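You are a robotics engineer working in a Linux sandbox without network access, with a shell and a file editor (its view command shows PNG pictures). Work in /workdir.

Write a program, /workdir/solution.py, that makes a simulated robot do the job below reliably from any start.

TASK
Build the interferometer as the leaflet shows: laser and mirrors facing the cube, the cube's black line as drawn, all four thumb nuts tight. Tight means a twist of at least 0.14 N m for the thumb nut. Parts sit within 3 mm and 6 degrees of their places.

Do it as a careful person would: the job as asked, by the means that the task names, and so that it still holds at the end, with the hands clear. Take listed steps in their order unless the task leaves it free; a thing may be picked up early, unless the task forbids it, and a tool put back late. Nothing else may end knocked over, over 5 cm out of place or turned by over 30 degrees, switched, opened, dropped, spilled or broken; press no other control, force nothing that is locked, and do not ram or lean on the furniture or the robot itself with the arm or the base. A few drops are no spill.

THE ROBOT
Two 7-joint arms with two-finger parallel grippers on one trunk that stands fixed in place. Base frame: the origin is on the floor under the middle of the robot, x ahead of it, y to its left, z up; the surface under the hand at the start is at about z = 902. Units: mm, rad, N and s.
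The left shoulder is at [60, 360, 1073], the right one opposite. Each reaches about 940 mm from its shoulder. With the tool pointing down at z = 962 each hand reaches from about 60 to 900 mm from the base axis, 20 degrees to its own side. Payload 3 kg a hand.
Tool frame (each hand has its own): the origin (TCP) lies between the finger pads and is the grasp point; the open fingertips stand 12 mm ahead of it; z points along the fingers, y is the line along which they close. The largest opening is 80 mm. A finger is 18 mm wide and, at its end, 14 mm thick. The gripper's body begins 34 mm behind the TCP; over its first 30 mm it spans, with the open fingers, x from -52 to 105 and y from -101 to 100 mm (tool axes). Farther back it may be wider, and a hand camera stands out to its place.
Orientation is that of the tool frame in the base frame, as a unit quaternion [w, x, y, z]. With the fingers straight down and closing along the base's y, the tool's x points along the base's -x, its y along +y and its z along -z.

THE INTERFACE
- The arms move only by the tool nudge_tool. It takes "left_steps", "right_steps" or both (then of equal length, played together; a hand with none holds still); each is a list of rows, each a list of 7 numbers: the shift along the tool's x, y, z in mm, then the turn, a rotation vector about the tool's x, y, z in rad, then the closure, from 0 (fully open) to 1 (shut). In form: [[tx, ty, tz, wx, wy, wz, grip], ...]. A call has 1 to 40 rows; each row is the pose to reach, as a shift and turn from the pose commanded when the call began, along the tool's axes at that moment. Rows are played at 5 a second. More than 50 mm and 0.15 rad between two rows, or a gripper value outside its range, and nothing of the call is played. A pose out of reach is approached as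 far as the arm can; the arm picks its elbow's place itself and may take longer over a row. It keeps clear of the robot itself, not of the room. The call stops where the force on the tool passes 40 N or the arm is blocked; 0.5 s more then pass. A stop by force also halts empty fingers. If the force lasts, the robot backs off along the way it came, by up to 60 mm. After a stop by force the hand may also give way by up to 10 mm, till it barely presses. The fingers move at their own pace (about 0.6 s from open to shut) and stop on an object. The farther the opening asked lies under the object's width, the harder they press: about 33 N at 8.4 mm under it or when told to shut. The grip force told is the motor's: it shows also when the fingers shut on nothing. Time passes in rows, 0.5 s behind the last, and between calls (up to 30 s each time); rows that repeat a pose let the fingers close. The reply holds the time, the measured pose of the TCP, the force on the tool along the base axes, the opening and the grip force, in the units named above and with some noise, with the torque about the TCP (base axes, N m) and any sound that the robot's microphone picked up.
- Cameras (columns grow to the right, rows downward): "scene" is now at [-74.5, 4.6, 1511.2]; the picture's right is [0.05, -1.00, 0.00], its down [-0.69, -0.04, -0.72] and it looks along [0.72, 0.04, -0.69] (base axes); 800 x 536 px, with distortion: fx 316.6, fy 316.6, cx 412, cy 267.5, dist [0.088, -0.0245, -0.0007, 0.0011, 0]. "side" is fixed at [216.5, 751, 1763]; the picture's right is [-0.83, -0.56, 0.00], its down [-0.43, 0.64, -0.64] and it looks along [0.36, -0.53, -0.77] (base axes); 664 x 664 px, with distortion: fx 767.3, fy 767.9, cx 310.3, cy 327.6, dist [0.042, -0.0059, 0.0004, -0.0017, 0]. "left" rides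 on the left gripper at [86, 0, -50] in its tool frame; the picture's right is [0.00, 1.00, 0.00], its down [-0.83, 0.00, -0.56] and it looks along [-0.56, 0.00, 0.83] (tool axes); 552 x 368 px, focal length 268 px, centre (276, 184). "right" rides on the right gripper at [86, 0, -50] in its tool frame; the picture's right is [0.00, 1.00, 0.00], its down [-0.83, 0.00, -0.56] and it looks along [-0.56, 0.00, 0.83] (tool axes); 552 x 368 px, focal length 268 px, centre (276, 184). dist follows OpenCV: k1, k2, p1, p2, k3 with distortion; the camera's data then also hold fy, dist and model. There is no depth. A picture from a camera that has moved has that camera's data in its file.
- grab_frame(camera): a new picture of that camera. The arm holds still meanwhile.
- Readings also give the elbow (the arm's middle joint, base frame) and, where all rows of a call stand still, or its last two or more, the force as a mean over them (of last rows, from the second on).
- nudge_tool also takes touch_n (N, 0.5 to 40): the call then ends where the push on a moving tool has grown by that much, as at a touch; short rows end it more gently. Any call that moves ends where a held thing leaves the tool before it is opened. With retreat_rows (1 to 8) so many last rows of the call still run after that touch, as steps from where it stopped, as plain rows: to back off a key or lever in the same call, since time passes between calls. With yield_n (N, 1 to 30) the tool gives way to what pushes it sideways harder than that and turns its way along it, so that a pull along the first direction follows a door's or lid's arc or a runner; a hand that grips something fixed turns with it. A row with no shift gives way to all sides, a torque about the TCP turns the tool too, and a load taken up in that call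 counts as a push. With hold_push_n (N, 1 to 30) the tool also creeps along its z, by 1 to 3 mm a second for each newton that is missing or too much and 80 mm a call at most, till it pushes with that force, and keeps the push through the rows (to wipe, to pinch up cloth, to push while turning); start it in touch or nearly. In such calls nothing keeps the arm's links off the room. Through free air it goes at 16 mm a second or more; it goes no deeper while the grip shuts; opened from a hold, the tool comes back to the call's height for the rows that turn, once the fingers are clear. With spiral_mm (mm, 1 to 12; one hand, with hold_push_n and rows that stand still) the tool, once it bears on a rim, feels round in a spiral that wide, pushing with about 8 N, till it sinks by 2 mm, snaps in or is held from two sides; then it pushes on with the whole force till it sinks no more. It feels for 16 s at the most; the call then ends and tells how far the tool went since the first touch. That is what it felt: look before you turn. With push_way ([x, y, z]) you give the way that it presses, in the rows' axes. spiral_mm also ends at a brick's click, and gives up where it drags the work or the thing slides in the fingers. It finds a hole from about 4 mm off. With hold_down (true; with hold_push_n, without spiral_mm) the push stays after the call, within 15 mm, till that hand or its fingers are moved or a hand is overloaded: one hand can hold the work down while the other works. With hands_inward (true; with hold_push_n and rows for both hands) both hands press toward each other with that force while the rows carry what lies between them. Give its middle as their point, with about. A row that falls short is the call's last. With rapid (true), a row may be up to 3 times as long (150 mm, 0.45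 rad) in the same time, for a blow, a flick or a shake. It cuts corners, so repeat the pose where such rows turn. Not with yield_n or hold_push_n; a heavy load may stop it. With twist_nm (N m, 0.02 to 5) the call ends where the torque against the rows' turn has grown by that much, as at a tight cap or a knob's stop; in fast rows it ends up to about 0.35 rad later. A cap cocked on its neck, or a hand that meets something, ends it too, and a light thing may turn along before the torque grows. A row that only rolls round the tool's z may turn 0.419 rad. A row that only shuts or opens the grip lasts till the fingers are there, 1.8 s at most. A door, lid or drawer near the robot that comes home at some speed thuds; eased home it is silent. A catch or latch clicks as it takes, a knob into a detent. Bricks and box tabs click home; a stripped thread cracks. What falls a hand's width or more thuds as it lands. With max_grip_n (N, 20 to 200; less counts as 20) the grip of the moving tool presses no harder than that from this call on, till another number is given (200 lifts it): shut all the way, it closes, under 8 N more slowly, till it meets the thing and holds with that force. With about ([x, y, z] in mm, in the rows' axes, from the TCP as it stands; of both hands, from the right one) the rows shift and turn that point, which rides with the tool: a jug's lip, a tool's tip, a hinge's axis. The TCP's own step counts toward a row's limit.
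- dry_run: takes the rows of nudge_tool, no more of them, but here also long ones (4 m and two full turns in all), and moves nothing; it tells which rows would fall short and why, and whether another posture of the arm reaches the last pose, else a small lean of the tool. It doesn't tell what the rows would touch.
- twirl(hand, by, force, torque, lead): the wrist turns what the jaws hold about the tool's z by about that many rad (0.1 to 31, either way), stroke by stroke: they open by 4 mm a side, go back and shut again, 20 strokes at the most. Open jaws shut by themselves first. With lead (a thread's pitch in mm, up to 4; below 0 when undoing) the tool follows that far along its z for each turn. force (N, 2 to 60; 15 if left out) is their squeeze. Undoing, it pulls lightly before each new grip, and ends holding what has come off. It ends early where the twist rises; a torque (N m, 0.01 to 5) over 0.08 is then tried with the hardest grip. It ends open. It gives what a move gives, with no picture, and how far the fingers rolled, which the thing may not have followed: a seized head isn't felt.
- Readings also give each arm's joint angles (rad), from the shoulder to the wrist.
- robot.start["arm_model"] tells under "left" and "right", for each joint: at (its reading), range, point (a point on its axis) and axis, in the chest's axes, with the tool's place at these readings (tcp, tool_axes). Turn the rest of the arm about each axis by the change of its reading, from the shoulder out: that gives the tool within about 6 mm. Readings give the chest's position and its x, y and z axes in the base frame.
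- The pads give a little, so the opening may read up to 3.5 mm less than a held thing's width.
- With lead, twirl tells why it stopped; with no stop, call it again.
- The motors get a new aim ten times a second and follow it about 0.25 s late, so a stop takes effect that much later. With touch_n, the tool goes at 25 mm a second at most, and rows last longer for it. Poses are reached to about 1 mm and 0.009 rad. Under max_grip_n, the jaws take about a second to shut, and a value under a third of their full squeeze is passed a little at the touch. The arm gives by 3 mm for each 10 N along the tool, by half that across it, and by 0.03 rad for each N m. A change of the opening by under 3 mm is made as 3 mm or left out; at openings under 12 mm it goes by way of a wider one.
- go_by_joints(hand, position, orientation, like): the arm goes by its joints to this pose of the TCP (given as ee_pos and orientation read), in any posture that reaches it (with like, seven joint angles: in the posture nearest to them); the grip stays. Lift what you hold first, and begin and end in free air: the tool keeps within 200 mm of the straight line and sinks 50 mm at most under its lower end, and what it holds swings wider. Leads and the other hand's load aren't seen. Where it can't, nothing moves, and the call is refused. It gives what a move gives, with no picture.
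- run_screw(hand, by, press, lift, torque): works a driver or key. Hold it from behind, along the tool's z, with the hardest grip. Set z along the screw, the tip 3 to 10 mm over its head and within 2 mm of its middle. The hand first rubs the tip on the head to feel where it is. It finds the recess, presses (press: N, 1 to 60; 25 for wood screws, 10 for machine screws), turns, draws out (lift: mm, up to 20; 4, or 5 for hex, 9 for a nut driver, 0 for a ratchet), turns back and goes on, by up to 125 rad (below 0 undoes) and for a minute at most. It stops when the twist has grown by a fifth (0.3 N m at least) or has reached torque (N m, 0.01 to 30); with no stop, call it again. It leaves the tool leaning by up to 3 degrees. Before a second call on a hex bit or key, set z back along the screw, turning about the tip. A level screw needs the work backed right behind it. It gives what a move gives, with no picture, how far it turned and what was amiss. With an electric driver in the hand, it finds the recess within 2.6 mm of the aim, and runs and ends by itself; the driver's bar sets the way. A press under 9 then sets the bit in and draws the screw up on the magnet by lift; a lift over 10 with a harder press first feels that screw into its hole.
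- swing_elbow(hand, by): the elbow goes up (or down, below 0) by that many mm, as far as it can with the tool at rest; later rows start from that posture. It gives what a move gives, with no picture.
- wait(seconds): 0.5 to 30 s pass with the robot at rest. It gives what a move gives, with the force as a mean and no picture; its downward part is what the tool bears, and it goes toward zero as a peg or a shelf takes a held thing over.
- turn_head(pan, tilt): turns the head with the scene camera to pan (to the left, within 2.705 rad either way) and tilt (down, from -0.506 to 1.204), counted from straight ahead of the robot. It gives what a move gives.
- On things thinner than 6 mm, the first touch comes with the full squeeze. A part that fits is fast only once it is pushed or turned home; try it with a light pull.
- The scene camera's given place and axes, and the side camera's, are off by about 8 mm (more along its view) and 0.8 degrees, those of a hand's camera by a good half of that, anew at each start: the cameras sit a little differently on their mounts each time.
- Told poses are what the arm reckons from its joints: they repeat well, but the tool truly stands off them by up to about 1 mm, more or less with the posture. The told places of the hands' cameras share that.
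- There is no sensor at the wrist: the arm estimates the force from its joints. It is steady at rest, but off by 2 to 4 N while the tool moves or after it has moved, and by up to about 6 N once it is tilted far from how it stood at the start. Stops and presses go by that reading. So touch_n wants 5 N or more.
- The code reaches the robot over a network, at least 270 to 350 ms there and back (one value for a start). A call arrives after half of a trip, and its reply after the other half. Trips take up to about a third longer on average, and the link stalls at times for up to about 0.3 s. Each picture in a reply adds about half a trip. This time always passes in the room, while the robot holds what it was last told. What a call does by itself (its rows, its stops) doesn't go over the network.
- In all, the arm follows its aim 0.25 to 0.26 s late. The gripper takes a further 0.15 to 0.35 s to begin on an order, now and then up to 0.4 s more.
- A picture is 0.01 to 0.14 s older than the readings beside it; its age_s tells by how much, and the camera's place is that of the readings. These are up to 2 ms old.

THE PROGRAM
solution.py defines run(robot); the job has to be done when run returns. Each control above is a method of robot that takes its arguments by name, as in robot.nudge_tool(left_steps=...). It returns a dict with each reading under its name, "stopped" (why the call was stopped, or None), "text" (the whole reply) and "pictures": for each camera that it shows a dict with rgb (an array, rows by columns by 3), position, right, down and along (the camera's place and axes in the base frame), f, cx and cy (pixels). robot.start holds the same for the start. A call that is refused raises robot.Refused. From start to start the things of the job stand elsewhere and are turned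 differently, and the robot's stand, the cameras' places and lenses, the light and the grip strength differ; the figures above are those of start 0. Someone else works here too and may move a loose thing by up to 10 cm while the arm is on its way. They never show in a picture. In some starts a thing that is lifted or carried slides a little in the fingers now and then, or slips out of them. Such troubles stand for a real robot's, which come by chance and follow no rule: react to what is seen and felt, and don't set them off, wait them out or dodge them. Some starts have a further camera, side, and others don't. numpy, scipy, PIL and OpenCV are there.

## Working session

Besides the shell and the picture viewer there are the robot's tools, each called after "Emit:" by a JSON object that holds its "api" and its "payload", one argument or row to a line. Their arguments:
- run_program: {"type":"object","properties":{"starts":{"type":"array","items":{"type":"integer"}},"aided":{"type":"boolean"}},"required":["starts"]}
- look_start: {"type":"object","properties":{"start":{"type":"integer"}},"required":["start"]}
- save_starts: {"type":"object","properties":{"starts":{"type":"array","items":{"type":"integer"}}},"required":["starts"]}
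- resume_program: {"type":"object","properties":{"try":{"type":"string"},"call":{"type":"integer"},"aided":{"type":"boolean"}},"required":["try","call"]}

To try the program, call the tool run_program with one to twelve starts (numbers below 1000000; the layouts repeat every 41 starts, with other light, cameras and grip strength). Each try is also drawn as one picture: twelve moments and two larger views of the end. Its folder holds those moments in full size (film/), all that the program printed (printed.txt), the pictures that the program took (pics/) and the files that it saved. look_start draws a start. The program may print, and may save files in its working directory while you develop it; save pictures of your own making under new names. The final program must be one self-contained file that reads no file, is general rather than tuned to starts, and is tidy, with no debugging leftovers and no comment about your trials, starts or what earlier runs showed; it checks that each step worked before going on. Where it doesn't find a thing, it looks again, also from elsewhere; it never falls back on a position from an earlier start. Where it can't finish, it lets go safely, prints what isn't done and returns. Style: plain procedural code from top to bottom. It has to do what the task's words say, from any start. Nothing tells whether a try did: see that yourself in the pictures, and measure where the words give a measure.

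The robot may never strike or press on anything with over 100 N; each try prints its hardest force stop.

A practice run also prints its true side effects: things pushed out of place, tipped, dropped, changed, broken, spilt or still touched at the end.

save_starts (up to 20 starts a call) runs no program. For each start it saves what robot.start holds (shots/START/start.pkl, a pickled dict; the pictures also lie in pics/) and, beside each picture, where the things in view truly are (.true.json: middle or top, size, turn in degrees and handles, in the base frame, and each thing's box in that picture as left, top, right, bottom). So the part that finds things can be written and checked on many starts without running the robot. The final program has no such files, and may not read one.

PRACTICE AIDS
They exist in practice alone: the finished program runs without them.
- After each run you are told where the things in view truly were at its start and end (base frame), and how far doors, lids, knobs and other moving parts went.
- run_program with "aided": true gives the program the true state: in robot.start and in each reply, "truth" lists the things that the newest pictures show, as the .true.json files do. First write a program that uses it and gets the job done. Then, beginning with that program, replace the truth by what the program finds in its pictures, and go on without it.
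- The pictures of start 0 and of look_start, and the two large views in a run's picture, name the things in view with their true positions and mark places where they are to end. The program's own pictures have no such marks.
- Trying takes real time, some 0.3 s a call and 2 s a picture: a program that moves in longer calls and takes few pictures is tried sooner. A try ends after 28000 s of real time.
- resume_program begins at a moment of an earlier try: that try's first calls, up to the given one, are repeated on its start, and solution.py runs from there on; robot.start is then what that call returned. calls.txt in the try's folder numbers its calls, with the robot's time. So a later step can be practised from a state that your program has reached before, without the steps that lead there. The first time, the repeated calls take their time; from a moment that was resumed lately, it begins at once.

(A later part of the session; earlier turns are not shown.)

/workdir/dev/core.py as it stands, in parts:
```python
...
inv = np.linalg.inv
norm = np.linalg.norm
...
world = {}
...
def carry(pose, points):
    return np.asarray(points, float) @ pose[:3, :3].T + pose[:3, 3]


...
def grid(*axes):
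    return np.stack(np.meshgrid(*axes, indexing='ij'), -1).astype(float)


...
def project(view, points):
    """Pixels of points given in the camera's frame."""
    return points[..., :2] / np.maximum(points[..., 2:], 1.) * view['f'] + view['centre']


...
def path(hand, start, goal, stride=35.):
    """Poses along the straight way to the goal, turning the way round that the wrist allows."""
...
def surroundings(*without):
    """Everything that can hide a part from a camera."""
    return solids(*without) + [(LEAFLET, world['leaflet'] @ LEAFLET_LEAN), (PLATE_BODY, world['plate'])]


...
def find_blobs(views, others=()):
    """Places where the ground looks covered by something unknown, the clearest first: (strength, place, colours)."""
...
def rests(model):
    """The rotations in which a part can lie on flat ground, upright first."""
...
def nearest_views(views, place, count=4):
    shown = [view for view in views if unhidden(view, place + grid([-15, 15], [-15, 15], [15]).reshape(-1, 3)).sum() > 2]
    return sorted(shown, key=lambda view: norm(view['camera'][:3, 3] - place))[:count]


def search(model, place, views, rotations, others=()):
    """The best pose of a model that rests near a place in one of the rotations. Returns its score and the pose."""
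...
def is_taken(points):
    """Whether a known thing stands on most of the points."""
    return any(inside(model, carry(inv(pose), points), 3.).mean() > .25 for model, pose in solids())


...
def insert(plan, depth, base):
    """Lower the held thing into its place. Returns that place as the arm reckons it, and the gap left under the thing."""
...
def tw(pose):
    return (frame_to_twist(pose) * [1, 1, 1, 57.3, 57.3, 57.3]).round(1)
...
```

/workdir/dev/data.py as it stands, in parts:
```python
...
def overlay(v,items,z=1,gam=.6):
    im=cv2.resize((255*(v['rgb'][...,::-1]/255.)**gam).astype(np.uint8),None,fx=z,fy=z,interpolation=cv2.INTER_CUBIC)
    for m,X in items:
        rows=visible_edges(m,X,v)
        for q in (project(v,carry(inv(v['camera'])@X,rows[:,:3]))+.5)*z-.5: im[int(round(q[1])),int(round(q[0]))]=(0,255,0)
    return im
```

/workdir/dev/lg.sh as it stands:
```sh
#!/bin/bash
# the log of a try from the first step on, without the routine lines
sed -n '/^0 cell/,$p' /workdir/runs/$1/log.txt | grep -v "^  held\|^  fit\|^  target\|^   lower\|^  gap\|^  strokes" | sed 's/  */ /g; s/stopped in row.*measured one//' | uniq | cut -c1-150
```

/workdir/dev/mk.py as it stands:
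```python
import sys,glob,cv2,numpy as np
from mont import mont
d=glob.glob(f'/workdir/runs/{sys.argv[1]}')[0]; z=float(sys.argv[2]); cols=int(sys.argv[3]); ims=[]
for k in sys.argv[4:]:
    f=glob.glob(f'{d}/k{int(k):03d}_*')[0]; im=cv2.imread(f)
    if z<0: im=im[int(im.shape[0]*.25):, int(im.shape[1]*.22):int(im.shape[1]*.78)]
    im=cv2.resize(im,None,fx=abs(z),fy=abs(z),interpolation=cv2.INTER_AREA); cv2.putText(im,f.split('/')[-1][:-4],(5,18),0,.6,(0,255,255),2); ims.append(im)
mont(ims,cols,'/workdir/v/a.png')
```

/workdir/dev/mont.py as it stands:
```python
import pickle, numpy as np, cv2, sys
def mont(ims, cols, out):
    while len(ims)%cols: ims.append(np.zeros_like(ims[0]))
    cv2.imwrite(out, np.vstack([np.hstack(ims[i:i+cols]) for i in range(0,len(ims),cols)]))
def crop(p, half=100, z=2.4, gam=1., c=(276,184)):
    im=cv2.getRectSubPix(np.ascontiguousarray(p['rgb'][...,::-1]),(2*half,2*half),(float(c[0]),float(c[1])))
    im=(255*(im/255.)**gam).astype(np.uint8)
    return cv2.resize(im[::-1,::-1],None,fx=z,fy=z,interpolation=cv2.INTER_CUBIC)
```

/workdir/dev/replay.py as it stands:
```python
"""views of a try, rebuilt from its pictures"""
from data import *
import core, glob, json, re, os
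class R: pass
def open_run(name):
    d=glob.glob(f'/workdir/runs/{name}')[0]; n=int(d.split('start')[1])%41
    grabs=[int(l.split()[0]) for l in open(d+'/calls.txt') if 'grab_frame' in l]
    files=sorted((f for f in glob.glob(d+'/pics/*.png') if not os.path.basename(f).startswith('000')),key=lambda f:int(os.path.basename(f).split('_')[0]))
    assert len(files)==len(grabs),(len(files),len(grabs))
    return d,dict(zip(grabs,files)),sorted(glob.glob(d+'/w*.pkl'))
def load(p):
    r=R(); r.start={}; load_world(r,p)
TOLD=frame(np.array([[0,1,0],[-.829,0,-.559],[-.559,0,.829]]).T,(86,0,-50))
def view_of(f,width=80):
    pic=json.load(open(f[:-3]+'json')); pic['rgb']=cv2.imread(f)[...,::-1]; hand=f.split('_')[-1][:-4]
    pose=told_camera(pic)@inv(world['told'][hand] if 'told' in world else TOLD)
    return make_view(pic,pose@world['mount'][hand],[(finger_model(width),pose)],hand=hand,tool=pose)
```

```bash
cd /workdir; sed -n '/^0 cell/,$p' runs/021_start3/log.txt | cut -c1-170 | head -50; cd dev; python3 mk.py 021_start3 .5 3 16 17 18 19 21 22; ls ../runs/021_start3/pics | tail -12 | tr '\n' ' '
```

```text
0 cell mount right True 1.28 48.0 [-29.14   0.    32.31] tilts [7. 8.]  
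  fit 14 0.76 357.0 [-0.1  0.5 -0.3  0.1 -0.6  0.1]
  fit 15 0.68 727.0 [ 0.1 -0.3  0.1 -0.7 -0.2  0.3]
  held 47.8 0.57 336.0 [ 0.4  0.4  0.  -0.1  0.3 -0.4]
  held 47.8 0.62 337.0 [ 0.1  0.   0.2 -0.1 -0.4  0. ]
  held 48.2 0.28 338.0 [-0.  -0.1 -0.   0.  -0.1  0.1]
  held 48.2 0.28 332.0 [ 1.2 -0.1 -1.  -0.1 -1.2  0.1]
  held 48.2 0.64 354.0 [-7.   0.3 37.7 -0.3  0.8  0.7]
  held 48.2 0.64 354.0 [-7.   0.3 37.7 -0.3  0.8  0.7]
  held 48.2 0.64 354.0 [-6.8  0.3 37.5 -0.3  0.5  0.7]
  held 48.2 0.63 354.0 [-6.8  0.3 37.4 -0.3  0.3  0.7]
  held 48.2 0.58 349.0 [-7.9  0.3 39.4 -0.4  3.   0.7]
  held 48.2 0.64 354.0 [-6.6  0.3 37.2 -0.3 -0.2  0.7]
  SLID 17 0.64 [-7.   0.3 37.7 -0.3  0.8  0.7]
  target 18 0.69 620.0 [ 0.03  0.36 -0.64] [ 0.  0.  0.  0. -0.  0.]
TROUBLE (0,): the cell mount slipped out of the fingers 80 [-127.   314.3  319.5] [75.2  0.4 76.2]
  at target 0.73
0 cell mount left True 0.71 48.0 [-28.75   0.    18.67] tilts [1. 0.]  
  fit 19 0.61 292.0 [ 2.5  0.3  0.4 -0.3 -0.7 -0.2]
  fit 20 0.6 400.0 [-1.3 -0.2  1.5  0.2  0.3  0.3]
  held 47.8 0.53 107.0 [-0.  -0.3 -0.  -0.  -0.   0. ]
TROUBLE (0,): the cell mount slipped out of the fingers 113 [143.1 -24.  159.1] [-134.7 -377.4  321.4]
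  at target 0.04
  at target 0.06
0 cell mount right True 1.36 48.0 [-29.14   0.    18.64] tilts [8. 8.]  
  fit 22 0.7 316.0 [ 1.4 -0.5 -0.6 -0.8 -0.3  0.2]
  fit 23 0.65 455.0 [ 0.4 -0.   0.2  0.1 -0.  -0.1]
  held 47.8 0.56 110.0 [-0.4  0.2  0.1 -0.  -0.2  0. ]
  held 47.8 0.7 107.0 [-0.2  0.  -0.1  0.   0.4 -0. ]
  held 47.8 0.65 107.0 [-0.  -0.  -0.  -0.1  0.4  0.1]
  target 25 0.82 295.0 [0.77 0.48 0.02] [ 0.  0.  0.  0. -0.  0.]
  gap -0.61 [4.0, 1.0, 2.4]
  fit 26 0.64 272.0 [ 0.4 -0.6 -1.6 -0.2  0.2  0.1]
  at target 0
  at target 0
TROUBLE (1,): no cell mount can be taken 268 [-127.4  315.2  319.8] [ 131.6 -424.7  208.6]
  at target 0
  at target 0
TROUBLE (1,): no cell mount can be taken 338 [-126.7  314.4  319.6] [ 131.5 -424.9  209.9]
  at target 0
  at target 0
TROUBLE (1,): no cell mount can be taken 406 [-126.6  313.6  319.9] [ 131.4 -425.8  208.8]
428_right.json 428_right.png 430_right.json 430_right.png 442_right.json 442_right.png 444_right.json 444_right.png 450_right.json 450_right.png 455_right.json 455_right.png 
```

View /workdir/v/a.png

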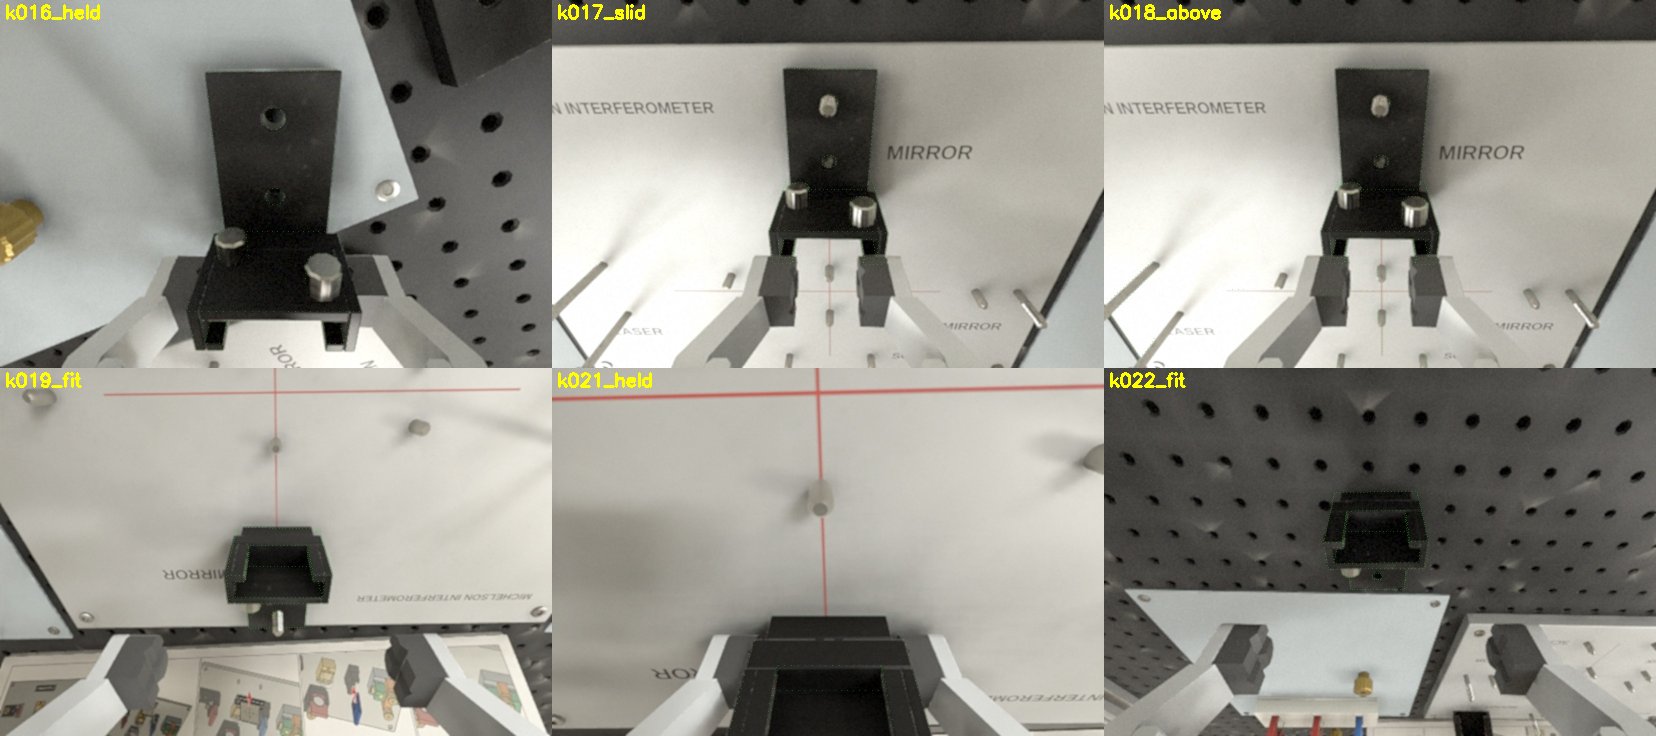

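```bash
cd /workdir; python3 - <<'E'
import sys; sys.path.insert(0,'dev')
from mont import mont
import cv2,glob,os
fs=sorted((f for f in glob.glob('runs/021_start3/pics/*.png') if not os.path.basename(f).startswith('000')),key=lambda f:int(os.path.basename(f).split('_')[0]))
print([os.path.basename(f)[:-4] for f in fs][28:60])
ims=[cv2.imread(f) for f in fs[30:36]]
mont(ims,3,'v/a.png')
E
sed -n 105,118p runs/021_start3/calls.txt | cut -c1-200
```

```text
['125_left', '127_left', '129_left', '134_left', '136_left', '144_left', '147_left', '149_left', '154_right', '156_right', '159_right', '164_left', '166_left', '168_left', '170_left', '172_left', '175_left', '178_right', '180_right', '194_right', '196_right', '203_right', '205_right', '221_right', '226_right', '228_right', '233_right', '235_right', '246_right', '249_left', '251_left', '254_left']
105 224.6 s grab_frame
106 226.0 s nudge_tool
107 227.0 s nudge_tool
108 232.2 s nudge_tool
109 232.5 s grab_frame
110 234.6 s nudge_tool
111 235.0 s grab_frame
112 237.0 s nudge_tool
113 239.9 s nudge_tool
114 241.0 s nudge_tool
115 242.5 s nudge_tool
116 244.7 s nudge_tool
117 248.3 s nudge_tool
118 248.6 s grab_frame
```

View /workdir/v/a.png

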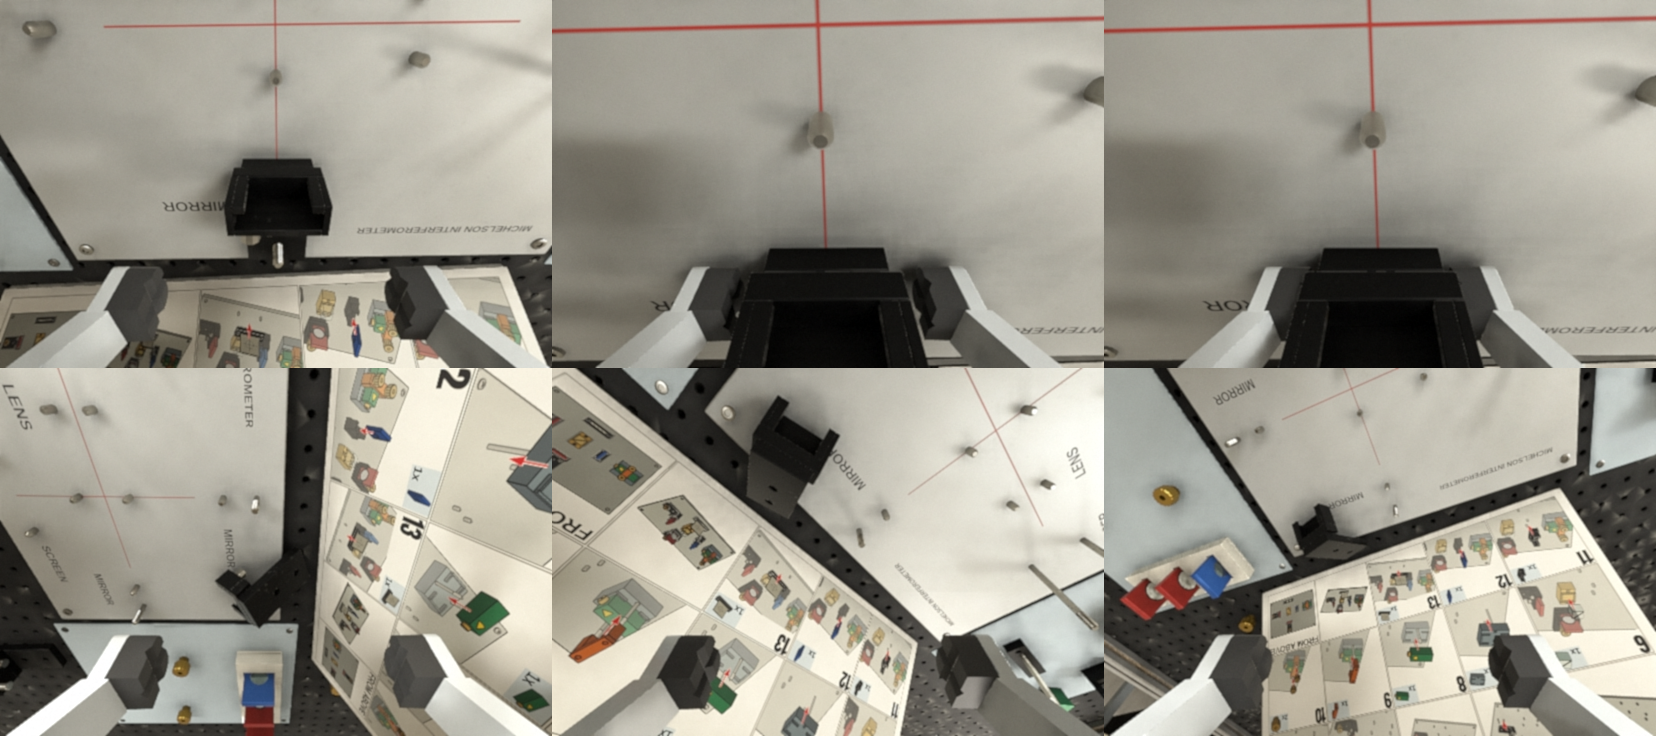

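```bash
cd /workdir; cat > dev/t16.py <<'E'
"""replay a search for a lost thing: run, world pickle's call, number of views"""
from replay import *
import sys,time
def case(name,call,count):
    d,files,ws=open_run(name); load([w for w in ws if f'/w{call:04d}' in w][0])
    V=[view_of(f) for c,f in sorted(files.items()) if c>call][:count]
    lost=[t for t in world['things'] if t['pose'] is None]
    return V,lost
if __name__=='__main__':
    V,lost=case(sys.argv[1],int(sys.argv[2]),int(sys.argv[3])); t=lost[0]; m=t['model']; place=t['last place']
    print([u['kind'] for u in lost], carry(inv(world['plate']),place))
    blobs=sorted(find_blobs(V,surroundings()),key=lambda b: norm(b[1]-place)/150-b[0])[:12]; best=[]
    for h,p,sh in blobs[:5]:
        t0=time.time(); s,X=search(m,p,nearest_views(V,p),rests(m),surroundings())
        print(round(h,2),carry(inv(world['plate']),p).round(),round(sh[m['colour']],2),is_taken(p+grid([0],[0],[3,8])[0,0]),round(s,2),X is not None and (tw(inv(world['plate'])@X),X[2,:3]),round(time.time()-t0,1)); best.append((s,X,p))
    s,X,p=max(best,key=lambda b:b[0]); ims=[]
    for v in nearest_views(V,p):
        q=project(v,carry(inv(v['camera']),carry(X,m['middle']))).astype(int); im=overlay(v,[(m,X)],3)
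        im=cv2.copyMakeBorder(im,200,200,200,200,0); ims.append(im[3*q[1]:3*q[1]+400,3*q[0]:3*q[0]+400])
    mont(ims,4,'/workdir/v/a.png')
E
cd /tmp/w; python3 /workdir/dev/t16.py 021_start3 115 6
```

```text
['cell mount'] [143.05 -24.18  -0.12]
2.19 [124. -99.   0.] 1.0 False 0.36 (array([146.8, -78.2,  29. , 166.5,  33.5, -50.7]), array([-0.55, -0.06, -0.84])) 9.1
1.44 [ 169. -117.  -12.] 0.9 False 0.34 (array([150.4, -79.4,  28.9, 168.6,  28.1, -50.6]), array([-0.54, -0.06, -0.84])) 8.5
1.46 [ 142. -159.  -12.] 1.0 False 0.31 (array([ 162.6, -120.9,   15.7,  168.8,   34.6,  -51.8]), array([-0.54, -0.11, -0.83])) 8.7
1.46 [ 106. -159.  -12.] 1.0 False 0.27 (array([ 125.7, -115.9,   21.8,    1.3,  123.9, -126.8]), array([-0.04, -1.  ,  0.02])) 9.7
1.36 [  73. -159.  -12.] 1.0 False 0.23 (array([ 112.4, -160.5,   21.4,   -7.1,  124.1,  126. ]), array([-0.09,  1.  ,  0.01])) 9.0
```

View /workdir/v/a.png

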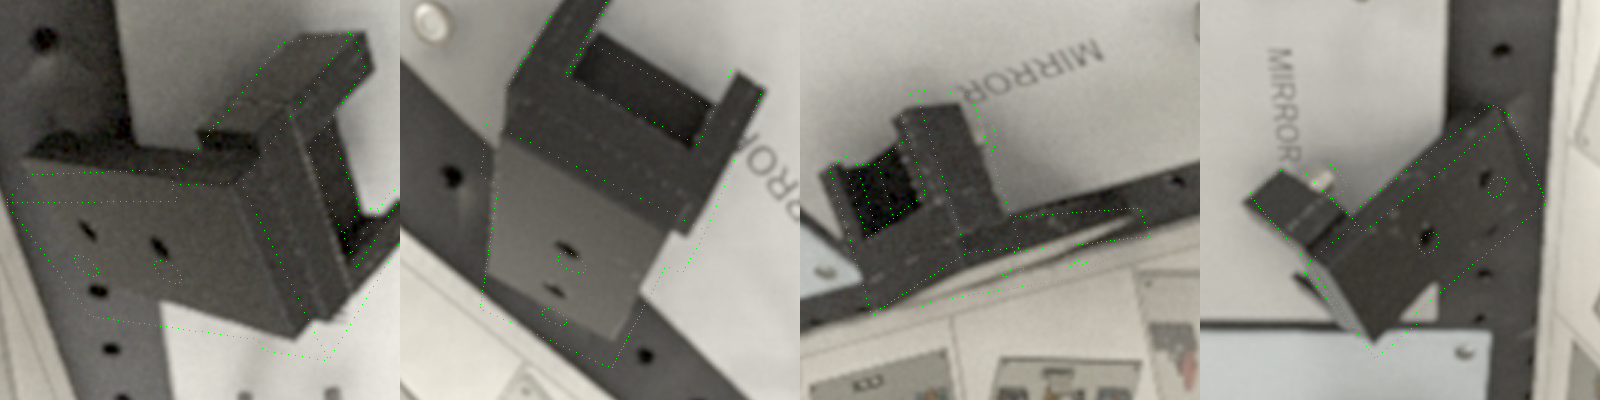

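```bash
cd /workdir; grep -h "TROUBLE\|SLID" runs/02[01]*/log.txt runs/019*/log.txt | cut -c1-150; for r in 021_start0 021_start2; do dev/lg.sh $r | grep -A7 "slipped" | grep -v twirl; done; sed -n 70,81p runs/021_start3/calls.txt
```

```text
TROUBLE Step 7: the prism table is not where it should be 333 [-180.5  253.4   11.2] [-131.  -425.1  309.6]
TROUBLE Step 8: the splitter cube slipped out of the fingers 382 [-175.8  129.3  102.1] [-131.1 -425.1  309.7]
TROUBLE Step 8: no splitter cube can be taken 393 [-185.4  147.7  250.8] [-131.  -425.1  309.6]
TROUBLE Step 8: no splitter cube can be taken 393 [-185.4  147.7  250.8] [-131.  -425.1  309.6]
TROUBLE Step 8: no splitter cube can be taken 393 [-185.4  147.7  250.8] [-131.  -425.1  309.6]
TROUBLE Step 8: no splitter cube can be taken 393 [-185.4  147.7  250.8] [-131.  -425.1  309.6]
TROUBLE Step 8: no splitter cube can be taken 393 [-185.4  147.7  250.8] [-131.  -425.1  309.6]
TROUBLE Step 8: no splitter cube can be taken 393 [-185.4  147.7  250.8] [-131.  -425.1  309.6]
TROUBLE Step 8: no splitter cube can be taken 393 [-185.4  147.7  250.8] [-131.  -425.1  309.6]
TROUBLE Step 8: no splitter cube can be taken 393 [-185.4  147.7  250.8] [-131.  -425.1  309.6]
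TROUBLE Step 8: no splitter cube can be taken 393 [-185.4  147.7  250.8] [-131.  -425.1  309.6]
TROUBLE Step 8: no splitter cube can be taken 393 [-185.4  147.7  250.8] [-131.  -425.1  309.6]
TROUBLE Step 8: no splitter cube can be taken 393 [-185.4  147.7  250.8] [-131.  -425.1  309.6]
TROUBLE Step 8: no splitter cube can be taken 393 [-185.4  147.7  250.8] [-131.  -425.1  309.6]
TROUBLE Step 8: no splitter cube can be taken 393 [-185.4  147.7  250.8] [-131.  -425.1  309.6]
TROUBLE Step 8: no splitter cube can be taken 393 [-185.4  147.7  250.8] [-131.  -425.1  309.6]
TROUBLE Step 8: no splitter cube can be taken 393 [-185.4  147.7  250.8] [-131.  -425.1  309.6]
TROUBLE Step 1: the cell mount slipped out of the fingers 60 [-128.6  473.7  311.2] [ 187.4 -436.   127.1]
TROUBLE Step 8: the splitter cube is not where it should be 364 [181.4 437.   14.6] [-130.4 -424.4  310.1]
TROUBLE Step 8: the splitter cube slipped out of the fingers 382 [231.3 367.8  37.9] [-130.5 -424.5  310.1]
  SLID 98 0.7 [-1.7 -0.1  1.1  0.  -0.4  0. ]
TROUBLE Step 15: the lens cell slipped out of the fingers 719 [-129.   474.6  310.1] [ -65.4 -136.5  134.9]
TROUBLE Step 1: the cell mount slipped out of the fingers 61 [-124.3  473.6  311.8] [ 44.2 -19.8  89.6]
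TROUBLE Step 1: the cell mount is not where it should be 74 [-124.1  473.5  311.8] [-11.6 -41.9  97.9]
TROUBLE Step 3: the nut is not tight yet 239 [-124.1  473.5  311.8] [126.9  -0.3  91.7]
TROUBLE Step 4: the nut is not tight yet 360 [  -0.5 -127.9   92.4] [-131.7 -424.   310.8]
TROUBLE Step 12: the thumb nut slipped out of the fingers 595 [-128.5  475.4  310.3] [ 215.8 -380.7  147.6]
TROUBLE Step 13: no thumb nut can be taken 712 [-128.5  475.4  310.2] [ 24.5 147.1 143.1]
TROUBLE Step 13: no thumb nut can be taken 712 [-128.5  475.4  310.2] [ 24.5 147.1 143.1]
TROUBLE Step 13: no thumb nut can be taken 712 [-128.5  475.4  310.2] [ 24.5 147.1 143.1]
TROUBLE Step 13: no thumb nut can be taken 712 [-128.5  475.4  310.2] [ 24.5 147.1 143.1]
TROUBLE Step 13: no thumb nut can be taken 712 [-128.5  475.4  310.2] [ 24.5 147.1 143.1]
TROUBLE Step 13: no thumb nut can be taken 712 [-128.5  475.4  310.2] [ 24.5 147.1 143.1]
TROUBLE Step 13: no thumb nut can be taken 712 [-128.5  475.4  310.2] [ 24.5 147.1 143.1]
TROUBLE Step 13: no thumb nut can be taken 712 [-128.5  475.4  310.2] [ 24.5 147.1 143.1]
TROUBLE Step 13: no thumb nut can be taken 712 [-128.5  475.4  310.2] [ 24.5 147.1 143.1]
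TROUBLE Step 13: no thumb nut can be taken 712 [-128.5  475.4  310.2] [ 24.5 147.1 143.1]
TROUBLE Step 13: no thumb nut can be taken 712 [-128.5  475.4  310.2] [ 24.5 147.1 143.1]
TROUBLE Step 13: no thumb nut can be taken 712 [-128.5  475.4  310.2] [ 24.5 147.1 143.1]
TROUBLE Step 13: no thumb nut can be taken 712 [-128.5  475.4  310.2] [ 24.5 147.1 143.1]
TROUBLE Step 13: no thumb nut can be taken 712 [-128.5  475.4  310.2] [ 24.5 147.1 143.1]
TROUBLE Step 13: no thumb nut can be taken 712 [-128.5  475.4  310.2] [ 24.5 147.1 143.1]
TROUBLE Step 13: no thumb nut can be taken 712 [-128.5  475.4  310.2] [ 24.5 147.1 143.1]
TROUBLE Step 1: the left hand did not arrive (None) 67 [-194.8 -130.4  119.1] [-129.2 -427.5  310.5]
TROUBLE Step 1: it found no way there; nothing moved 68 [-194.8 -130.4  119.1] [-129.2 -427.5  310.5]
TROUBLE Step 1: it found no way there; nothing moved 69 [-194.8 -130.4  119.1] [-129.2 -427.5  310.5]
TROUBLE Step 1: it found no way there; nothing moved 70 [-194.8 -130.4  119.1] [-129.2 -427.5  310.5]
TROUBLE Step 1: it found no way there; nothing moved 71 [-194.8 -130.4  119.1] [-129.2 -427.5  310.5]
TROUBLE Step 1: it found no way there; nothing moved 72 [-194.8 -130.4  119.1] [-129.2 -427.5  310.5]
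TROUBLE Step 1: it found no way there; nothing moved 73 [-194.8 -130.4  119.1] [-129.2 -427.5  310.5]
TROUBLE Step 1: it found no way there; nothing moved 74 [-194.8 -130.4  119.1] [-129.2 -427.5  310.5]
TROUBLE Step 1: it found no way there; nothing moved 75 [-194.8 -130.4  119.1] [-129.2 -427.5  310.5]
TROUBLE Step 1: it found no way there; nothing moved 76 [-194.8 -130.4  119.1] [-129.2 -427.5  310.5]
TROUBLE Step 1: it found no way there; nothing moved 77 [-194.8 -130.4  119.1] [-129.2 -427.5  310.5]
TROUBLE Step 1: it found no way there; nothing moved 78 [-194.8 -130.4  119.1] [-129.2 -427.5  310.5]
TROUBLE Step 1: it found no way there; nothing moved 79 [-194.8 -130.4  119.1] [-129.2 -427.5  310.5]
TROUBLE Step 1: it found no way there; nothing moved 80 [-194.8 -130.4  119.1] [-129.2 -427.5  310.5]
TROUBLE Step 1: it found no way there; nothing moved 81 [-194.8 -130.4  119.1] [-129.2 -427.5  310.5]
TROUBLE Step 1: it found no way there; nothing moved 82 [-194.8 -130.4  119.1] [-129.2 -427.5  310.5]
  SLID 22 0.76 [-2.   0.2 -0.1 -0.3  0.5  0.2]
TROUBLE (6,): the prism table is not where it should be 333 [-182.5  250.6    5.6] [ -76.7 -390.   322.1]
  SLID 65 0.85 [ 0.3 -0.   0.2 -0.2 -1.6  0.8]
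TROUBLE (12,): the thumb nut slipped out of the fingers 570 [-84.8 463.8 320. ] [-210.4 -286.7   99.7]
TROUBLE (12,): the thumb nut is not where it should be 597 [-84.6 463.8 319.9] [ -89.9 -258.4   72.3]
TROUBLE (1,): the cell mount slipped out of the fingers 84 [-80.1 463.3 319.3] [ 147.9 -454.5  139.4]
TROUBLE (5,): the mirror cell slipped out of the fingers 336 [-81.5 463.3 319.6] [  20.3 -247.6  133.5]
  SLID 74 0.83 [-1.1 -0.1  1.3 -0.1  3.4 -0.1]
  SLID 109 0.97 [ 0.6  0.  15.9 -0.  -0.6 -0.1]
  SLID 17 0.64 [-7.   0.3 37.7 -0.3  0.8  0.7]
TROUBLE (0,): the cell mount slipped out of the fingers 80 [-127.   314.3  319.5] [75.2  0.4 76.2]
TROUBLE (0,): the cell mount slipped out of the fingers 113 [143.1 -24.  159.1] [-134.7 -377.4  321.4]
TROUBLE (1,): no cell mount can be taken 268 [-127.4  315.2  319.8] [ 131.6 -424.7  208.6]
TROUBLE (1,): no cell mount can be taken 338 [-126.7  314.4  319.6] [ 131.5 -424.9  209.9]
TROUBLE (1,): no cell mount can be taken 406 [-126.6  313.6  319.9] [ 131.4 -425.8  208.8]
TROUBLE (7,): the splitter cube is not where it should be 382 [-87.1 348.6  10.1] [-180.7 -388.3  321.2]
TROUBLE (12,): the thumb nut slipped out of the fingers 570 [-84.8 463.8 320. ] [-210.4 -286.7 99.7]
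 at target 0
 found thumb nut 0.91 [-220.3 -242. 9. 179.9 1. 2.6]
12 thumb nut right False 4.15 22 [7.39 0. 3.56] tilts [51. 38.] 0.2 
TROUBLE (12,): the thumb nut is not where it should be 597 [-84.6 463.8 319.9] [ -89.9 -258.4 72.3]
 at target 0
 found thumb nut 0.82 [ -82.6 -263.3 0.2 91.2 -88.1 -125.9]
12 thumb nut right True 2.22 22 [ 6.93 0. 21.38] tilts [53. 37.] 
TROUBLE (1,): the cell mount slipped out of the fingers 84 [-80.1 463.3 319.3] [ 147.9 -454.5 139.4]
 review red 0.88 191.0
 review brass 0.92 351.0
 at target 0
 found cell mount 0.81 [ 151. -463.5 -13. 0.6 0.1 -149.1]
1 cell mount right True 1.06 18.0 [-28.7 14.67 46. ] tilts [0. 0.] 
2 thumb nut right True 0.6 22 [-3. 0. 18.] tilts [1. 0.] 
--
TROUBLE (5,): the mirror cell slipped out of the fingers 336 [-81.5 463.3 319.6] [ 20.3 -247.6 133.5]
 review None 0.89 488.0
 review blue 0.77 357.0
 at target 0
 ways [-13. -12. -2. 32.]
 found mirror cell 0.83 [ 44.1 -266.6 -11. -0.5 0.7 -90.8]
5 mirror cell right True 0.43 9.0 [ 0. 0. 43.] tilts [1. 0.] 
6 prism table right True 2.25 33.0 [ 0. -26.83 17.9 ] tilts [37. 38.] 
70 160.3 s nudge_tool
71 160.6 s grab_frame
72 162.5 s nudge_tool
73 164.4 s nudge_tool
74 169.3 s nudge_tool
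75 170.6 s go_by_joints
76 171.9 s go_by_joints
77 172.2 s grab_frame
78 174.0 s nudge_tool
79 174.5 s grab_frame
80 176.6 s nudge_tool
81 177.6 s nudge_toolgrep: runs/019*/log.txt: No such file or directory
```

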